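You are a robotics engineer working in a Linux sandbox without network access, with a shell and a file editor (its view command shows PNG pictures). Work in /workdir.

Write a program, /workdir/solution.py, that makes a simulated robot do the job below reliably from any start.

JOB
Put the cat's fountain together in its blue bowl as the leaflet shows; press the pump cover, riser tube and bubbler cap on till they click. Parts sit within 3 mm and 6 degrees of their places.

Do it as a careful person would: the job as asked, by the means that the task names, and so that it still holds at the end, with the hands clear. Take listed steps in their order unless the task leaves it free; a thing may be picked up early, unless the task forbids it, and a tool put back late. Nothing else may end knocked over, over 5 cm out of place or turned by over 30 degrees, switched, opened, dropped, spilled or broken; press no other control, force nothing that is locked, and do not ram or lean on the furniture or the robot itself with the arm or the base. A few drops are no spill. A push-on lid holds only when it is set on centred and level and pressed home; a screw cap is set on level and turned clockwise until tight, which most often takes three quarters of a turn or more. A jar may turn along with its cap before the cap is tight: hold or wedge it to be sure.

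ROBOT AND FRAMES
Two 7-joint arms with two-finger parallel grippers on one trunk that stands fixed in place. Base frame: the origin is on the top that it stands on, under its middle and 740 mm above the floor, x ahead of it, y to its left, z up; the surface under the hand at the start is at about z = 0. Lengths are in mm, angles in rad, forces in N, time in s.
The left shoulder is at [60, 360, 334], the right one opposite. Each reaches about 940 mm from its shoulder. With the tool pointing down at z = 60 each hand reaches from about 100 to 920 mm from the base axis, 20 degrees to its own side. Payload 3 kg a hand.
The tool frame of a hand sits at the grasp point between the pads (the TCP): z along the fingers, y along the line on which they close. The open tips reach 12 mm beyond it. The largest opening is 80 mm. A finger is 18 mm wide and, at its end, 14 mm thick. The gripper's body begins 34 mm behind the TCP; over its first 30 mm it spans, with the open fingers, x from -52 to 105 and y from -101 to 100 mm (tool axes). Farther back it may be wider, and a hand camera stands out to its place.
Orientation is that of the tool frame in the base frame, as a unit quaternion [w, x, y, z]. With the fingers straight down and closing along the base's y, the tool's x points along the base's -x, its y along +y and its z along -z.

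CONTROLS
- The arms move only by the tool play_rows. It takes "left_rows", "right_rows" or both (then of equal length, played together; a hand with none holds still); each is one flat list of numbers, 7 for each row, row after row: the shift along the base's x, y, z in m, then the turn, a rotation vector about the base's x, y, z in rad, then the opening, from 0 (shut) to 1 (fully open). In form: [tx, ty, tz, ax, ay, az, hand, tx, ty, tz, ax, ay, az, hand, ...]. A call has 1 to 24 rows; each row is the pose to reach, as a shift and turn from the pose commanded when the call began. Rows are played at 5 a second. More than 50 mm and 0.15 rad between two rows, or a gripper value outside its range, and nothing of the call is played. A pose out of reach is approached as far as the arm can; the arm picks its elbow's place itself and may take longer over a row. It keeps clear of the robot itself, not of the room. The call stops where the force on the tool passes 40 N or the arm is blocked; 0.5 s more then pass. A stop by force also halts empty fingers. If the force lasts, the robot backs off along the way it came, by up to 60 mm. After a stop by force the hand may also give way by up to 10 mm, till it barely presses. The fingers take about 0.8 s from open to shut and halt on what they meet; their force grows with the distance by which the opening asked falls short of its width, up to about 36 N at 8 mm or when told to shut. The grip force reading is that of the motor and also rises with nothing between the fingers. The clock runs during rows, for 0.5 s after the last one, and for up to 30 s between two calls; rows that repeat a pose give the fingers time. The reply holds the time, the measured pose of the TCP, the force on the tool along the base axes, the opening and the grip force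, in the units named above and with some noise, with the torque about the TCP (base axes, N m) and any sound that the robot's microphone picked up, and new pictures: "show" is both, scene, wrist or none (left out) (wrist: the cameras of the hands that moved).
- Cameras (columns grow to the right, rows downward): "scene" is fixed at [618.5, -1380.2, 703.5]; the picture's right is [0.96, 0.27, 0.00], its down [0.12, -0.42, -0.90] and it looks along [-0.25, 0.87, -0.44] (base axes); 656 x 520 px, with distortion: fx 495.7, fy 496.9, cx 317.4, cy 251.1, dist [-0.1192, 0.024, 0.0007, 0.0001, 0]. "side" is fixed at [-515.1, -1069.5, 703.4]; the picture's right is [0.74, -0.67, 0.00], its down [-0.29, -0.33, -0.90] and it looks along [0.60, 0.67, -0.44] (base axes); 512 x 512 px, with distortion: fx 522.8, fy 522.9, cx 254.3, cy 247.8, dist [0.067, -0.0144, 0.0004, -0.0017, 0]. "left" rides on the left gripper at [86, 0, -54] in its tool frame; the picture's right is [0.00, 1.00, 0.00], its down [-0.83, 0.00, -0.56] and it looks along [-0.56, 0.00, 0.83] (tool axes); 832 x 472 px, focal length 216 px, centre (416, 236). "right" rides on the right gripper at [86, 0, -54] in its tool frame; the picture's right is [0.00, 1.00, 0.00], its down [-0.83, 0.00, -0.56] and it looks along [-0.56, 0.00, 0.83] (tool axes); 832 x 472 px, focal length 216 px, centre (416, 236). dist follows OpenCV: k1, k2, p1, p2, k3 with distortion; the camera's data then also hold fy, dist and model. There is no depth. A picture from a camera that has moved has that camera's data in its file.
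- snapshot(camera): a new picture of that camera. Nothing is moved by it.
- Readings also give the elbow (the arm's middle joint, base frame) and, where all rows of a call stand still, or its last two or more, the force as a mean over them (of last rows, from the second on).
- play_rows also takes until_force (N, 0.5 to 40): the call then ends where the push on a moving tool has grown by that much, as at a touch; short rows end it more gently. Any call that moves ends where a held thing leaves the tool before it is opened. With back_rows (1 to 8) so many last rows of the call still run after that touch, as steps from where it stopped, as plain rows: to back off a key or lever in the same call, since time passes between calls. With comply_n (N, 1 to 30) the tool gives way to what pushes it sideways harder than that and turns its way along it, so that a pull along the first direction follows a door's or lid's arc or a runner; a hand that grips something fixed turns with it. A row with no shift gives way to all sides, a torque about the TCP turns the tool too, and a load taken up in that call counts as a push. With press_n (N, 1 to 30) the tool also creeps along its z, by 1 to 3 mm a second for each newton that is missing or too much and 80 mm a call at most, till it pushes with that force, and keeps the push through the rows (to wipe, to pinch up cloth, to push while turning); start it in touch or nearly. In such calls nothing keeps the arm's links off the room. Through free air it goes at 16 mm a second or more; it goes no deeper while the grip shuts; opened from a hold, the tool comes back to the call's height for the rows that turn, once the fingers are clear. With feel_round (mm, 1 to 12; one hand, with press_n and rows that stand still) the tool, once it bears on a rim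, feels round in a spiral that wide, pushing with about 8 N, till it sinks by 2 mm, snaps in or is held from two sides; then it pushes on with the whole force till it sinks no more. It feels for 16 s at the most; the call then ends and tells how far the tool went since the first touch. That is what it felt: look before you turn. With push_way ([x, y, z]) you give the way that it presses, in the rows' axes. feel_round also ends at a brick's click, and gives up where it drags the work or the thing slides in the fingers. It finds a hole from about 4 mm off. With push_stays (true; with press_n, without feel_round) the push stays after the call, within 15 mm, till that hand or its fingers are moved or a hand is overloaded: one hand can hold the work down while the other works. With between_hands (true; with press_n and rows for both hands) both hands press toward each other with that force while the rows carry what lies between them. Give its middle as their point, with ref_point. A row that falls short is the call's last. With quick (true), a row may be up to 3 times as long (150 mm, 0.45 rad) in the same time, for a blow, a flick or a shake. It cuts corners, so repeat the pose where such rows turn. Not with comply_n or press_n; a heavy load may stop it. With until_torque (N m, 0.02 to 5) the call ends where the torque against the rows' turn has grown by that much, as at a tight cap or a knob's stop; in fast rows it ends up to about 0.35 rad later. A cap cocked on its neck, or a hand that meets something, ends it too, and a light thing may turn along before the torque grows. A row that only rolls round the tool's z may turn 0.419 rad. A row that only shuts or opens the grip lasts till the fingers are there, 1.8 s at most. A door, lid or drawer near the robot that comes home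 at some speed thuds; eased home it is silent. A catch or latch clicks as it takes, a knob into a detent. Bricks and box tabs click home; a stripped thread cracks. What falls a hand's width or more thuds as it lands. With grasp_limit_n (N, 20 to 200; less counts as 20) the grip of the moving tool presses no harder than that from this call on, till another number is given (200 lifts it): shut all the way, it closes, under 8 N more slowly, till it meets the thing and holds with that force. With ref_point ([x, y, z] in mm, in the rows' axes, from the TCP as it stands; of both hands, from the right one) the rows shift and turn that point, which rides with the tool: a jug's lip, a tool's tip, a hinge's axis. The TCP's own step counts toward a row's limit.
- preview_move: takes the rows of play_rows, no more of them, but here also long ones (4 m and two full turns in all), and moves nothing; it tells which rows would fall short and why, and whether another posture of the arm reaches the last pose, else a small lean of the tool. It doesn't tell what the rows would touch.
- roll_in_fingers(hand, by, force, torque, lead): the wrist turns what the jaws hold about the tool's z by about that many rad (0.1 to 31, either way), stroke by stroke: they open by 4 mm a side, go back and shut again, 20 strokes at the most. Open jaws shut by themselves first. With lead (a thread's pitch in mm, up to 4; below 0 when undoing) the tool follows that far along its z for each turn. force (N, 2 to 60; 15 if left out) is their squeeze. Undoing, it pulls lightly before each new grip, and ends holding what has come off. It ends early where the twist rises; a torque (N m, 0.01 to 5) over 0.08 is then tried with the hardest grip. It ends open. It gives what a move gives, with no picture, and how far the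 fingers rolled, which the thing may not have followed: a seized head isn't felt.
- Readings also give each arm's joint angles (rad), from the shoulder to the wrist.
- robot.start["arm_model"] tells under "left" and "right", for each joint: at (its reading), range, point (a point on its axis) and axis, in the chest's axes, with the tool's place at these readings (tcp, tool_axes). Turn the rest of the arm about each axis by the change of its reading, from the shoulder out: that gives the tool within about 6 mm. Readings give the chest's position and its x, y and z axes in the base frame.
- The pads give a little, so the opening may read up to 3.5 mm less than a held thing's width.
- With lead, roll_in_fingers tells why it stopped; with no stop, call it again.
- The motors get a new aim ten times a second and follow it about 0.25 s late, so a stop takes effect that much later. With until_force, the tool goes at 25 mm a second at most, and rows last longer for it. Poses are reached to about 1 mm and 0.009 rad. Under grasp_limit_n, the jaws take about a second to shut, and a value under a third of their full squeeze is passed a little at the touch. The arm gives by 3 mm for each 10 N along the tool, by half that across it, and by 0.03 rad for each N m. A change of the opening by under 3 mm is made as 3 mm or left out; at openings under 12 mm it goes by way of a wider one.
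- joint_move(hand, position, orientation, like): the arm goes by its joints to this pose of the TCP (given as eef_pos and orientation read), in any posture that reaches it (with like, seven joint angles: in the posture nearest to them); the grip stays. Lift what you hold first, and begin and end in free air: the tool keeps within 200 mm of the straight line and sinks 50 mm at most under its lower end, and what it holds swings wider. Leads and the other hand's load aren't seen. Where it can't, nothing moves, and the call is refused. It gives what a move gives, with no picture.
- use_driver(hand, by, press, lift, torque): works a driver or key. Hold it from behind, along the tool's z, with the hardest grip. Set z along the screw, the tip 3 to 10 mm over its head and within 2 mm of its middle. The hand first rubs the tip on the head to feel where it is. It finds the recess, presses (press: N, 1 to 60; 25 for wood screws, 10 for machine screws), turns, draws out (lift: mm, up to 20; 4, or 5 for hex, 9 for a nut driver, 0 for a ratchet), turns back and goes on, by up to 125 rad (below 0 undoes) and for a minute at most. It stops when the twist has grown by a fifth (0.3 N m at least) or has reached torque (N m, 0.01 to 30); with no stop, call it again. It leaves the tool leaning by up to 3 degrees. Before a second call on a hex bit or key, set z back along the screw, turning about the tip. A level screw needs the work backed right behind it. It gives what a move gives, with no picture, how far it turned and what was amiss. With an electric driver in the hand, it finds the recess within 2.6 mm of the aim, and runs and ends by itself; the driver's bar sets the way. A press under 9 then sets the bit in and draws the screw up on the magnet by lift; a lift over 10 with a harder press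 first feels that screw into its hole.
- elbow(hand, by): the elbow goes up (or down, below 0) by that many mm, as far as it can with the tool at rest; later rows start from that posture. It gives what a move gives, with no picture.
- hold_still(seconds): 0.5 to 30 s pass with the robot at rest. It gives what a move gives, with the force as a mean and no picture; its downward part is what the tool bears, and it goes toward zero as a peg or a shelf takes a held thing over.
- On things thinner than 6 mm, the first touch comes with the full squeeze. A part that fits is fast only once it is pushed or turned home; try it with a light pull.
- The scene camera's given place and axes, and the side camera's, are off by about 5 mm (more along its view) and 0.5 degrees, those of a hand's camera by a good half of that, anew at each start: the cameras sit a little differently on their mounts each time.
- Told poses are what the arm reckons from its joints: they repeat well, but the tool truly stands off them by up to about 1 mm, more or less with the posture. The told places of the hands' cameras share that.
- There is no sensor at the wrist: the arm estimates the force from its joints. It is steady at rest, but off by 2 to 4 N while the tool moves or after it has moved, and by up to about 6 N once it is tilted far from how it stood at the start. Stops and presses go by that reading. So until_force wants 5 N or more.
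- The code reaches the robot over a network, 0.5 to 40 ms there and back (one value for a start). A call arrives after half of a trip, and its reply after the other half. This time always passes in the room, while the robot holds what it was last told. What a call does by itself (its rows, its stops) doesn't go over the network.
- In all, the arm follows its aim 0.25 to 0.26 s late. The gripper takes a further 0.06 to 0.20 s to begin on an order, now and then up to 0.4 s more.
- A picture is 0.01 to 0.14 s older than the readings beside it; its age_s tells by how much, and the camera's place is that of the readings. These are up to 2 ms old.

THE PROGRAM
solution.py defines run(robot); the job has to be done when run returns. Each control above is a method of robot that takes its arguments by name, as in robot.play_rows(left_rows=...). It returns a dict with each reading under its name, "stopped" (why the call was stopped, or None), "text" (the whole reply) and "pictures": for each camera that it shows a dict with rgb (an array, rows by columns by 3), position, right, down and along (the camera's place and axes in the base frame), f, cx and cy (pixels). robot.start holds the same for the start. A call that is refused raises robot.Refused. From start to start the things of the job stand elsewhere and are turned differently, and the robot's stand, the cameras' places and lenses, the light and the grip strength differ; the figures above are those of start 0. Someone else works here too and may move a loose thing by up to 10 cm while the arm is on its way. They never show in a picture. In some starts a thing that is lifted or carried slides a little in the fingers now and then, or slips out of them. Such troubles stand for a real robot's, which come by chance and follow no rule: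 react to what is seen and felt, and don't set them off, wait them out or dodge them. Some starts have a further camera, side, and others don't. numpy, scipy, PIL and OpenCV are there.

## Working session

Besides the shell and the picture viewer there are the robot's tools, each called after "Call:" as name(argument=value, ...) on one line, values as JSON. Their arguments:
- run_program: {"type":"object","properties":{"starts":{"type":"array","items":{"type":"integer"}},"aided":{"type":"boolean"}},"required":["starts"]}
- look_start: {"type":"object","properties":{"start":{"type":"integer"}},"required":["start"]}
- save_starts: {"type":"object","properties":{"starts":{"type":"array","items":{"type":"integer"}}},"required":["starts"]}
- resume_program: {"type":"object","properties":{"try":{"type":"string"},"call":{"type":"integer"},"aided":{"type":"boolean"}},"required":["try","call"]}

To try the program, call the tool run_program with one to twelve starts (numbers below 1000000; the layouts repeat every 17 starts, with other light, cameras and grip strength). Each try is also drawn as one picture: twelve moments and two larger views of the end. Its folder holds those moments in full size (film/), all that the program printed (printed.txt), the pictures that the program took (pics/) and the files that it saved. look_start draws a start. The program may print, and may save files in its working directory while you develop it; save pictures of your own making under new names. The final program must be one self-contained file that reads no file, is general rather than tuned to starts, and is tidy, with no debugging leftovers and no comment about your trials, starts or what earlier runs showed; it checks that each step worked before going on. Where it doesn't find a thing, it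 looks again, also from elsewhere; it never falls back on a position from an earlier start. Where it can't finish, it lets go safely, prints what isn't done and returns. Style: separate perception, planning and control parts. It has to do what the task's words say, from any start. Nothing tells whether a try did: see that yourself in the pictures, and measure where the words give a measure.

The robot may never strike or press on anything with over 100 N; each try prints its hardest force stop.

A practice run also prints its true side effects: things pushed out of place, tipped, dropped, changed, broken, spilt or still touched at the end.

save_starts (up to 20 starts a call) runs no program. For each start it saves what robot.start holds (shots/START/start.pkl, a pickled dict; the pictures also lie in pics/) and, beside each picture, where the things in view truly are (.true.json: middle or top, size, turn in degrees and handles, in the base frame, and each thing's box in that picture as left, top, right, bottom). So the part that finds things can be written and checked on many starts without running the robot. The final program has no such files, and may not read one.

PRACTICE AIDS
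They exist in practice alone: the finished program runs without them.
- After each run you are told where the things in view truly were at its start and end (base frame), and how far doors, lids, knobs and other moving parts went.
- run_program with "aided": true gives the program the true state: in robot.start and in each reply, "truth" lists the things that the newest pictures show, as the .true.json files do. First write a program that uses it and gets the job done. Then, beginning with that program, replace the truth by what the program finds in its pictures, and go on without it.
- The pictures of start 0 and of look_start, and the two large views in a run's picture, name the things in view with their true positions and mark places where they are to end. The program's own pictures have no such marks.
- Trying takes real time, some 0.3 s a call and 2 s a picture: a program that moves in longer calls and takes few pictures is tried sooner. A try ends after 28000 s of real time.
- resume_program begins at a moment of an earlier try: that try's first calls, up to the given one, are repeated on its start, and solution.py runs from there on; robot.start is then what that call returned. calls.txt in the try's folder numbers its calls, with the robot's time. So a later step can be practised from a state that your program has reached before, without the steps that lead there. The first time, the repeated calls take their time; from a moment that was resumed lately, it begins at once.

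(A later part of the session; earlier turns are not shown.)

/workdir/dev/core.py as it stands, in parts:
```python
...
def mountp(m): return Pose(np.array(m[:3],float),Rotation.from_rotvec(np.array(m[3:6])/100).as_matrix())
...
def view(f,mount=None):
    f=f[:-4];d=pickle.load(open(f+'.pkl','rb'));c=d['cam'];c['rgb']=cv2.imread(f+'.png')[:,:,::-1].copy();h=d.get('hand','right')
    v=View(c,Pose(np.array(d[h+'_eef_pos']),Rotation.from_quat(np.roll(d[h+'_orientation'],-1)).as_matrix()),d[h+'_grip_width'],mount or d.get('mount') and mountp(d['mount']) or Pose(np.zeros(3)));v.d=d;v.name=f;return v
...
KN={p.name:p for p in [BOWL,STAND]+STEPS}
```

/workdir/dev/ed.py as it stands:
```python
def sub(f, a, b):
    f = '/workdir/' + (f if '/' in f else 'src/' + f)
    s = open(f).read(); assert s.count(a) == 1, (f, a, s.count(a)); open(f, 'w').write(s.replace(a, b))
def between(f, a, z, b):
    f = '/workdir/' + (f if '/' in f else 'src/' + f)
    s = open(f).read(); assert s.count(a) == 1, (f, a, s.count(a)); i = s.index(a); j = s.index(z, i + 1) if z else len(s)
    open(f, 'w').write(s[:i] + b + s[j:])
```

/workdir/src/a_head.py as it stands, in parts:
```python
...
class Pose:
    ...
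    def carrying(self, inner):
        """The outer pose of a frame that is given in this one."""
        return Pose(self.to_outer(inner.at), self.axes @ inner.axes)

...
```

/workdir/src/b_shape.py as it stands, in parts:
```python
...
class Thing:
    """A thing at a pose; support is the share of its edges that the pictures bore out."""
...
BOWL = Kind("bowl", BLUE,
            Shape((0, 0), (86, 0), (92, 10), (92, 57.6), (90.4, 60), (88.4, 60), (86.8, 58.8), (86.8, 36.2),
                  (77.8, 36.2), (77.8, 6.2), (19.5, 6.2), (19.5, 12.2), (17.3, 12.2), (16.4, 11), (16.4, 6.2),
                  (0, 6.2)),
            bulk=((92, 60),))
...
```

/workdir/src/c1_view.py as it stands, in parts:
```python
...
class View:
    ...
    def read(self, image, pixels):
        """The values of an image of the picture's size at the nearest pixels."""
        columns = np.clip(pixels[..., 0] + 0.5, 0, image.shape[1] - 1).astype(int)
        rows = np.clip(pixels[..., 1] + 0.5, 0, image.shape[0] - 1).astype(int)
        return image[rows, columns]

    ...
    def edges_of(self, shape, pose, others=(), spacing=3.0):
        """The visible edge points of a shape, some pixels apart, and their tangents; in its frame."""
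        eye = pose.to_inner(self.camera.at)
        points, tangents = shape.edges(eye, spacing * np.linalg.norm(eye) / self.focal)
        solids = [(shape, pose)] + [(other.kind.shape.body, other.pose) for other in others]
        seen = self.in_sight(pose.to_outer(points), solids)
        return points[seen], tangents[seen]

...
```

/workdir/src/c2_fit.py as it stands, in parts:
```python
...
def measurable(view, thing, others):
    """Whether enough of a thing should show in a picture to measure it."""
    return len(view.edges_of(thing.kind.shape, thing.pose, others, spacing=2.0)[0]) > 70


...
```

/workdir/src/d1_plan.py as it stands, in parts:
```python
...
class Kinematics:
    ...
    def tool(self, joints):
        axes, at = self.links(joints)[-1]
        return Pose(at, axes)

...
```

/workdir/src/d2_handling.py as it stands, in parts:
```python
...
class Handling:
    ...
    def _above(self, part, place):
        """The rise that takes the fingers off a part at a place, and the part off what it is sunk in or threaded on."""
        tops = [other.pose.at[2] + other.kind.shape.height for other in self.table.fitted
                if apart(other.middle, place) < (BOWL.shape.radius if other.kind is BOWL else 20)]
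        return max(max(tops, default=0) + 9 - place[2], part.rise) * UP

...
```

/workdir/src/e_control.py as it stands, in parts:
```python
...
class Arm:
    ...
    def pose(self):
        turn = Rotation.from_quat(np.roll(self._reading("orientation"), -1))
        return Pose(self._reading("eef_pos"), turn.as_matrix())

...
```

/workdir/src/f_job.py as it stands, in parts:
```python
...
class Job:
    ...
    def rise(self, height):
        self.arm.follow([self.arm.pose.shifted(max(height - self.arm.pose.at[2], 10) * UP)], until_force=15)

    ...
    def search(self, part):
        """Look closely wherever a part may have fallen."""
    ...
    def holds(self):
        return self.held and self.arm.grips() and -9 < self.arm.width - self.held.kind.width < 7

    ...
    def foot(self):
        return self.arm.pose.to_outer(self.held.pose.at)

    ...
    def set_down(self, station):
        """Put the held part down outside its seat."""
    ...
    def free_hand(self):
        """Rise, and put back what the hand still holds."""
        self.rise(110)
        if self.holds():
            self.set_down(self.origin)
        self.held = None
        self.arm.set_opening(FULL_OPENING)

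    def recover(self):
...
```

```bash
cd /workdir && python3 - <<'E'
import re,glob,numpy as np
for part in ('holde','disc'):
  for f in sorted(glob.glob('runs/026_*/log.txt')+glob.glob('runs/038_*/log.txt')):
    L=open(f).read().split('\n'); out=[]; on=False
    for i,l in enumerate(L):
        if 'watch_held '+part in l: on=True; out.append('h'+re.search(r'\] (\[[^\]]*\]) s',l)[1].replace(' ','',1) if 0 else '')
        elif 'watch_held' in l: on=False
        if on and '# aim' in l:
            m=re.search(r'aim \[([^\]]*)\]',l); s=re.findall(r's(0\.\d+)',l)
            out.append('%s %s'%(' '.join(m[1].split()),'/'.join(x[2:] for x in s)))
        if on and 'TROUBLE' in l and 'no way' not in l: out.append('TROUBLE')
        if on and "until_force': 15" in l and 'as much as' in l: out.append('stop z%s'%re.search(r'\[([^\]]*)\]',l)[1].split(',')[2])
        if on and 'check_seated' in l and '#' in l: out.append('-> '+' '.join(re.search(r'\[([^\]]*)\]',l)[1].split())); on=False
    print(part,f[14:17],' | '.join(o for o in out if o))
E
```

```text
holde 200 315.3 -346.4 34.8 26/65 | 315.3 -346.4 36. 65 | -> 316.1 -345.4 35.2
holde 201 310. -350.4 36.1 68/68 | 310. -350.4 36. 68 | -> 310.2 -350.7 35.4
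holde 202 328.6 -345.1 36.1 72/72 | 328.6 -345.1 36. 72 | -> 328.2 -345.8 35.8
holde 203 309.8 -347. 35.4 58/57 | 307.6 -346. 36. 55/55 | stop z 76.0 | 309.8 -347. 36. 32/51 | -> 310.4 -347.4 34.9
holde 204 294.2 -346.2 35.5 66/66 | 294.2 -346.2 36. 66 | -> 294.9 -346.2 35.4
holde 205 314. -348.8 36.1 57/55 | 314. -348.8 36. 55 | -> 314.1 -348.7 35.3
holde 206 315.2 -394.9 36.4 61/61 | 315. -394. 35.9 40/41 | -> 315.6 -394.7 35.7
holde 207 284.5 -350.2 35.7 53/53 | 284.5 -350.2 36. 53 | -> 285.2 -350.3 35.2
holde 208 308.2 -350.2 36.6 60/59 | 308.2 -350.2 36. 59 | -> 308.3 -351.1 35.2
holde 209 310.2 -351.1 35.5 60/60 | 310. -350.4 35.2 61/61 | stop z 63.6 | -> 310.2 -349.4 35.5
holde 210 310.7 -348.2 35.9 56/56 | 310.7 -348.2 36. 56 | -> 310.4 -348.4 35.3
holde 211 310.1 -349.6 35.4 61/61 | 310.1 -349.6 36. 61 | -> 310.1 -349.5 35.
holde 403 313.6 -343.4 35.4 56/56 | 311.8 -343.8 36.1 66/65 | stop z 71.3 | 311.3 -343.8 36.3 49/49 | TROUBLE | 312.4 -342.7 35.4 56/55 | 312.4 -342.7 36. 55 | -> 312. -342. 35.3
holde 404 313.9 -348.7 36. 55/55 | 313.9 -348.7 36. 55 | -> 313.6 -348.7 35.4
holde 405 311.1 -348.4 36.1 71/71 | 311.1 -348.4 36. 71 | -> 312. -349.1 35.4
holde 406 331.9 -344.1 36.3 67/67 | 331.9 -344.1 36. 67 | -> 332.6 -344. 35.2
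holde 407 323.6 -361.5 36. 65/65 | 323.6 -361.5 36. 65 | -> 323.1 -362.2 35.1
holde 408 294.2 -346.6 36.3 70/70 | 293.8 -345.7 36. 55/47 | -> 294. -346.1 35.9
holde 409 309.7 -350.8 35.1 31/43 | 309.7 -350.8 36. 43 | -> 310. -350.8 34.4
holde 410 314.2 -394.6 35.6 54/56 | 314.2 -394.6 36. 56 | -> 314.5 -395. 34.9
holde 411 333.8 -362.7 35.8 58/58 | 333.8 -362.7 36. 58 | -> 333.3 -362.8 35.4
holde 412 310.1 -351.3 36.5 51/51 | TROUBLE | 309.9 -351.1 36.4 55/55 | 309. -350.7 35.2 57/58 | -> 310.2 -350.7 35.5
holde 413 308.9 -350.1 36.2 62/62 | 308.6 -349. 36. 52/52 | -> 308.9 -349.9 35.7
holde 414 309.8 -347.7 35.4 66/64 | 306.3 -346.7 34.4 26/58 | stop z 75.1 | TROUBLE | 309.7 -347.6 35.5 43/64 | 310.1 -348. 37.4 72/72 | -> 310.2 -348.3 34.8
disc 200 315.3 -345.3 54.1 48/50/78 | 314.6 -346.3 54. 56 | -> 315.8 -345.7 54.1
disc 201 310.7 -349.7 54.1 64/33/78 | 310.4 -350.1 54. 71 | -> 310.1 -350.1 54.2
disc 202 329.1 -344.4 54.5 68/68/75 | 328.9 -344.6 54. 71 | -> 328.6 -344.7 54.7
disc 203 310.6 -347.1 54.1 45/45/76 | 310.6 -347.1 54. 47 | -> 310.6 -347.4 54.1
disc 204 294.3 -346.2 53.8 63/34/73 | 294.2 -345.8 54. 64 | -> 294.7 -345.6 54.5
disc 205 314.7 -348.7 54.1 63/28/73 | 314.7 -348.7 54. 37 | -> 314.6 -349. 54.7
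disc 206 316. -394.7 54.2 67/48/76 | 315.7 -394.7 54. 58 | -> 315.6 -395.5 54.7
disc 207 284. -351. 53.1 35/35/68 | 284. -351. 54. 43 | -> 284.5 -350.7 54.7
disc 208 309.4 -349.2 54.5 59/59/71 | 309.3 -349.2 54. 64 | -> 309.9 -349.3 54.1
disc 209 309.6 -349.9 53.7 66/64/81 | 309.9 -350. 54. 62 | -> 310.1 -349.9 54.6
disc 210 311.4 -348. 54.2 65/32/69 | 311.3 -348.1 54. 59 | -> 311.3 -348.6 54.5
disc 211 310.3 -349.2 53.6 64/41/78 | 310.1 -349.1 54. 68 | -> 309.6 -349.2 54.2
disc 403 312.2 -343.4 54.3 67/65/69 | 312.4 -343.5 54. 74 | -> 312.3 -342.7 54.7
disc 404 314.4 -348.5 53.7 65/40/64 | 314.4 -348.5 54. 44 | -> 314. -348.8 54.3
disc 405 312.1 -348.7 53.8 37/68/79 | 311.4 -348.6 54. 73 | -> 311.4 -347.4 54.4
disc 406 332.8 -343.5 54.4 67/45/75 | 332.4 -343.6 54. 74 | -> 333. -344.6 54.8
disc 407 324. -361.2 54. 69/39/75 | 324. -361.3 54. 76 | stop z 76.4 | -> 323.4 -361.4 54.5
disc 408 295.6 -345.7 54.5 66/44/79 | 295.3 -345.8 54. 76 | stop z 75.9 | -> 294.4 -346.4 54.6
disc 409 310.5 -349.5 54. 40/40/68 | 310.5 -349.5 54. 43 | -> 310.4 -350.1 53.9
disc 410 312.6 -393.5 54.1 43/43/46 | 312.6 -393.5 54. 35 | -> 312.7 -394.3 53.5
disc 411 332.4 -362. 54.3 36/45/48 | 332.4 -362. 54. 49 | -> 332.1 -362.6 54.6
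disc 412 310.3 -350.9 53.9 67/55/77 | 310.1 -351.1 54. 65 | -> 310.7 -351.2 54.7
disc 413 309.3 -349.5 54.1 61/61/75 | 308.9 -349.1 54. 61 | -> 308.4 -349.2 54.6
disc 414 310.1 -347.5 54.1 58/53/80 | 310.1 -347.7 54. 73 | -> 308.9 -348.6 54.3
```

```bash
cd /workdir && cat dev/core.py; python3 - <<'E'
import cv2,numpy as np
fs=['runs/038_start403/s194_aim_holder.png','runs/038_start403/s196_aim_holder.png','runs/038_start412/s176_aim_holder.png','runs/038_start414/s144_aim_holder.png']
im=[cv2.imread(f) for f in fs]
cv2.imwrite('pics/a.png',np.vstack([np.hstack(im[:2]),np.hstack(im[2:])]))
E
```

```text
import glob,pickle,time,sys
sys.path.insert(0,"/workdir")
for _f in sorted(glob.glob('/workdir/src/*.py')): exec(compile(open(_f).read(),_f,'exec'))
np.set_printoptions(precision=2,suppress=True,linewidth=170)
def mountp(m): return Pose(np.array(m[:3],float),Rotation.from_rotvec(np.array(m[3:6])/100).as_matrix())
def m6(p): return np.r_[p.at,100*Rotation.from_matrix(p.axes).as_rotvec()]
def view(f,mount=None):
    f=f[:-4];d=pickle.load(open(f+'.pkl','rb'));c=d['cam'];c['rgb']=cv2.imread(f+'.png')[:,:,::-1].copy();h=d.get('hand','right')
    v=View(c,Pose(np.array(d[h+'_eef_pos']),Rotation.from_quat(np.roll(d[h+'_orientation'],-1)).as_matrix()),d[h+'_grip_width'],mount or d.get('mount') and mountp(d['mount']) or Pose(np.zeros(3)));v.d=d;v.name=f;return v
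def zoom(v,target,span,draws=(),n=380,gam=1):
    a=np.asarray(target,float)-v.camera.at;D=np.linalg.norm(a);a/=D
    r=unit(np.cross(a,[0,0,1.]));cam=Pose(v.camera.at,np.c_[r,np.cross(a,r),a]);f=n*D/span
    x,y=np.meshgrid(np.arange(n)-n/2+.5,np.arange(n)-n/2+.5)
    im=sample(v.rgb,v.project(cam.to_outer(np.stack([x,y,0*x+f],-1))));im=(255*(np.clip(im,0,255)/255.)**gam).astype(np.uint8)
    for k,t in enumerate(draws):
        P=cam.to_inner(t.pose.to_outer(v.edges_of(t.kind.shape,t.pose,[d for d in draws if d is not t],spacing=span/50*v.focal/D)[0]))
        for u in P[:,:2]/P[:,2:]*f+n/2-.5: cv2.circle(im,tuple(np.int32(np.round(u))),1,[(255,0,0),(0,255,0),(255,255,0),(0,255,255),(255,0,255)][k%5],-1)
    return im
def put(ims,k,out='/workdir/pics/a.png'):
    ims=[np.uint8(np.clip(i,0,255)) for i in ims]
    while len(ims)%k: ims.append(np.zeros_like(ims[0]))
    cv2.imwrite(out,np.vstack([np.hstack(ims[i:i+k]) for i in range(0,len(ims),k)])[:,:,::-1])
def tilt(p): return np.degrees(np.arccos(np.clip(p.axes[2,2],-1,1)))
KN={p.name:p for p in [BOWL,STAND]+STEPS}
```

View /workdir/pics/a.png

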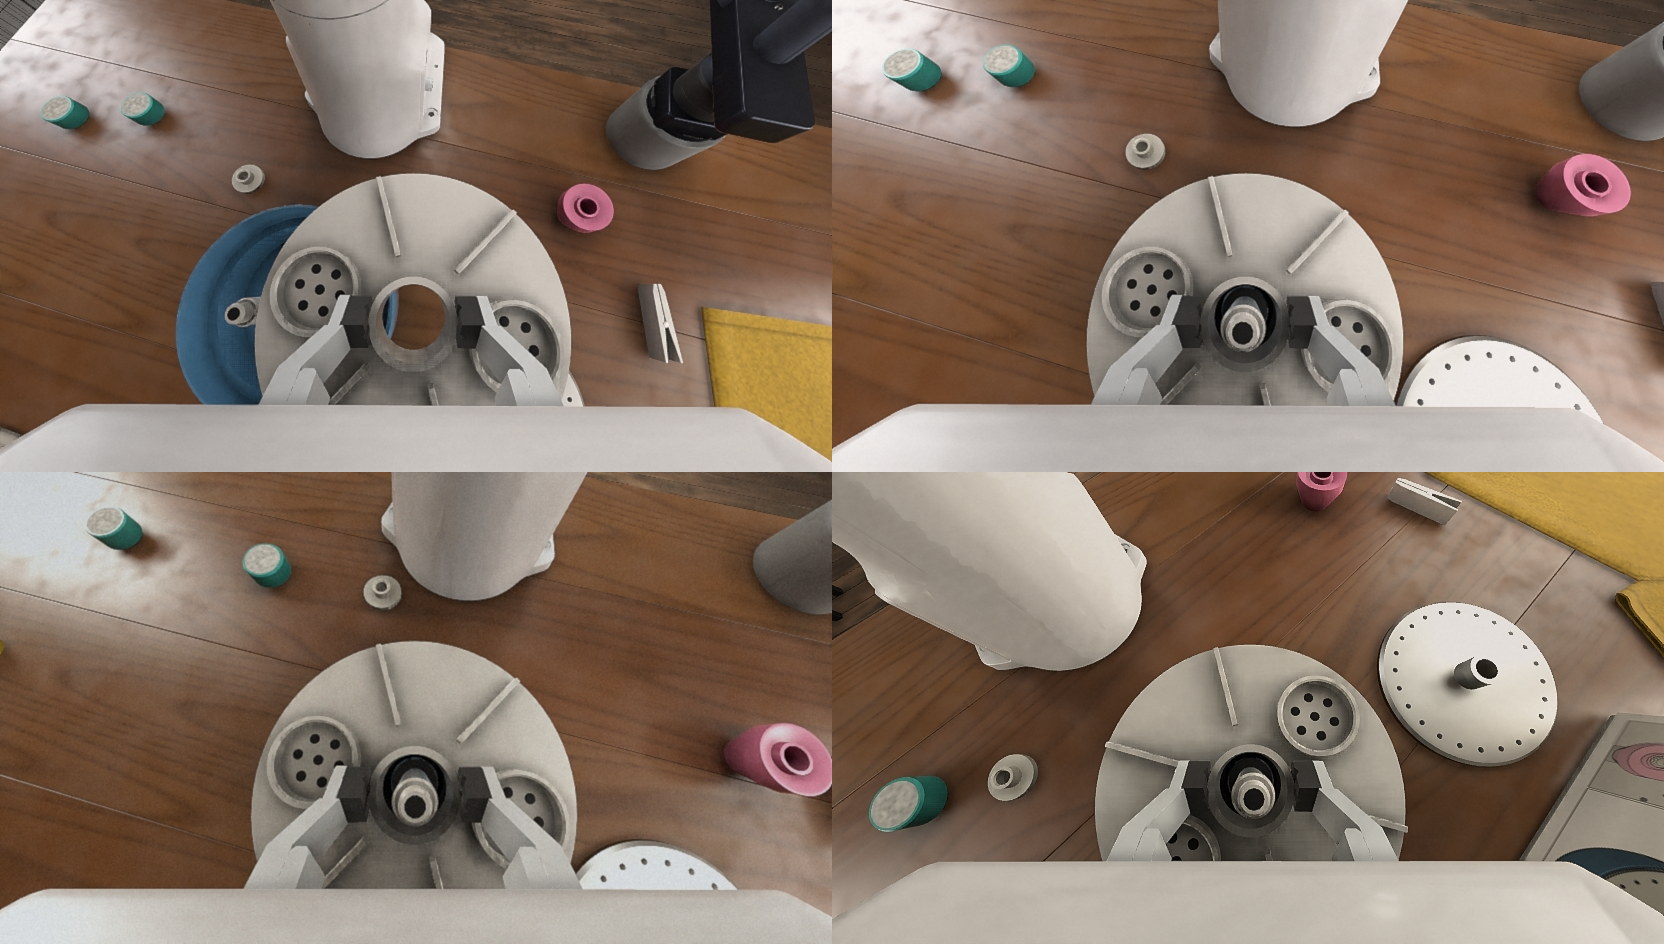

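```bash
cd /workdir && cat > dev/m1.py <<'E'
exec(open('dev/core.py').read())
import collections
R=collections.defaultdict(list)
for f in sorted(glob.glob('runs/038_*/s*_aim_*.png')+glob.glob('runs/038_*/s*_check_seated_*.png')+glob.glob('runs/038_*/s*_slide_bowl_*.png')):
    v=view(f); T=[Thing(KN[n],mountp(m)) for n,m in v.d['things']]
    if v.d['held']: T.append(Thing(KN[v.d['held'][0]],v.tool.carrying(mountp(v.d['held'][1]))))
    b=T[0]; P=v.edges_of(BOWL.shape,b.pose,T[1:],spacing=2.0)[0]
    r=np.hypot(P[:,0],P[:,1]); R[f.split('/')[-1][5:-4]].append((int((r>50).sum()),int((r<50).sum())))
for k,v in R.items(): print(k,sorted(v)[:14] if 'holder' in k or 'disc' in k else sorted(v)[:2], sorted(v)[-1])
E
python3 dev/m1.py
```

```text
slide_bowl_motor [(668, 258), (673, 257)] (700, 263)
aim_motor [(539, 257), (542, 244)] (651, 285)
check_seated_motor [(658, 302), (661, 301)] (686, 289)
slide_bowl_impeller [(633, 162), (640, 161)] (694, 158)
aim_impeller [(624, 202), (625, 200)] (676, 166)
check_seated_impeller [(658, 166), (658, 171)] (695, 179)
aim_cover [(556, 216), (558, 213)] (648, 182)
check_seated_cover [(651, 190), (660, 187)] (685, 184)
aim_sleeve [(513, 28), (516, 22)] (574, 173)
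check_seated_sleeve [(671, 170), (674, 176)] (704, 173)
aim_tube [(628, 19), (629, 17)] (705, 32)
check_seated_tube [(723, 25), (725, 25)] (748, 20)
aim_holder [(0, 36), (0, 49), (0, 57), (0, 67), (0, 68), (0, 69), (0, 69), (0, 71), (0, 73), (0, 74), (0, 75), (0, 75), (0, 76), (0, 79)] (359, 0)
check_seated_holder [(539, 86), (541, 95), (552, 99), (560, 86), (561, 101), (561, 108), (568, 90), (570, 75), (572, 80), (572, 98), (579, 97), (588, 74)] (588, 74)
aim_cartridge [(378, 0), (381, 0)] (418, 0)
check_seated_cartridge [(395, 0), (396, 0)] (405, 0)
aim_disc [(0, 0), (0, 0), (0, 0), (0, 0), (0, 0), (0, 0), (0, 1), (0, 1), (0, 2), (0, 2), (0, 2), (0, 4), (174, 0), (175, 0)] (193, 0)
check_seated_disc [(283, 50), (285, 51), (287, 62), (297, 55), (298, 66), (303, 51), (306, 46), (310, 44), (316, 35), (318, 54), (325, 46), (328, 24)] (328, 24)
aim_cup [(330, 0), (332, 0)] (417, 0)
check_seated_cup [(427, 0), (429, 0)] (483, 0)
aim_cap [(345, 0), (347, 0)] (411, 0)
check_seated_cap [(376, 0), (378, 0)] (439, 0)
slide_bowl_cover [(625, 152), (634, 152)] (688, 155)
```

```bash
cd /workdir && python3 - <<'E'
exec(open('dev/ed.py').read())
sub('c2_fit.py','''spacing=2.0)[0]) > 70
''','''spacing=2.0)[0]) > (130 if thing.kind.wide else 70)
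''')
s=open('src/d2_handling.py').read().replace('_above(','above(');open('src/d2_handling.py','w').write(s)
sub('f_job.py','''        self.rise(110)
        if self.holds():
            self.set_down(self.origin)
''','''        if self.holds():
            self.rise(max(110, (self.arm.pose.at + self.handling.above(self.held.kind, self.foot()))[2]))
            self.set_down(self.origin)
        self.rise(110)
''')
E
grep -n "def free_hand" -A12 src/f_job.py; awk '/===== cup/{p=1} /===== cap/{p=0} p' runs/038_start412/log.txt | grep -e '#' | grep -v -e route | cut -c1-200
```

```text
406:    def free_hand(self):
407-        """Rise, and put back what the hand still holds."""
408-        if self.holds():
409-            self.rise(max(110, (self.arm.pose.at + self.handling.above(self.held.kind, self.foot()))[2]))
410-            self.set_down(self.origin)
411-        self.rise(110)
412-        self.held = None
413-        self.arm.set_opening(FULL_OPENING)
414-
415-    def recover(self):
416-        self.free_hand()
417-        self.look_round(self.LOOKOUTS)
418-        bowl, *contents = self.table.fitted
   # fitting ===== cup [220.7 -72.1  -0. ] tilt0.0 s0.86 lean 0 h 105 120 roll 0 put [ 311. -351.   76.] q [-1.65 -0.46  2.57  2.42 -2.47 -0.4   1.64] [-1.57 -0.17  1.5   2.66 -2.81 -0.52  0.67]
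   # confirm cup [219.9 -71.9  -0. ] tilt0.0 s0.90 
   # !!!!! TROUBLE it slipped out of the fingers | last: cup [219.9 -71.9  -0. ] tilt0.0 s0.90; cup [219.9 -71.9  -0. ] tilt0.0 s0.90
   # inventory cap [ 302.1 -776.7   -0. ] tilt0.0 s0.79; stand [ 144.7 -429.9   -0. ] tilt0.0 s0.76
   # examine [225. -73.  -0.] -> cup [224.  -73.3   0. ] tilt0.0 s0.87 [224. -73.  14.] |  cup 13s
   # fitting ===== cup [224.  -73.3   0. ] tilt0.0 s0.87 lean 0 h 105 120 roll 0 put [ 311. -351.   76.] q [-1.67 -0.46  2.58  2.42 -2.48 -0.4   1.64] [-1.57 -0.17  1.5   2.66 -2.81 -0.52  0.67]
   # confirm cup [223.9 -73.5   0. ] tilt0.0 s0.91 
   # watch_held cup in grip [-0.1   0.58  0.64] [-0.    0.41] s0.68 0.68
   # aim [ 310.2 -351.7   75.9] | bowl [ 309.7 -351.    -0.1] tilt0.0 s0.67; bowl [ 309.7 -351.    -0.1] tilt0.0 s0.67; disc [ 310.2 -351.7   54. ] tilt0.0 s0.83
   # watch_held cup in grip [-0.01  0.43  0.69] [0.   0.28] s0.65 0.65
   # aim [ 310.2 -351.5   76.1] | bowl [ 309.7 -350.9    0.1] tilt0.0 s0.71; bowl [ 309.7 -350.9    0.1] tilt0.0 s0.71; disc [ 310.2 -351.5   54.1] tilt0.0 s0.79
   # check_seated cup [ 310.1 -351.1   75.7] tilt0.6 s0.76; cup [ 310.1 -351.1   75.7] tilt0.6 s0.76 
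```

```bash
cd /workdir && ls && wc -l src/*.py
```

```text
build.py
dev
kin.py
kin2.py
old
pics
runs
shots
solution.py
src
start0
tools_truth.py
   117 src/a_head.py
   307 src/b_shape.py
   136 src/c1_view.py
   237 src/c2_fit.py
   145 src/c3_survey.py
   313 src/d1_plan.py
   291 src/d2_handling.py
   139 src/e_control.py
   427 src/f_job.py
  2112 total
```

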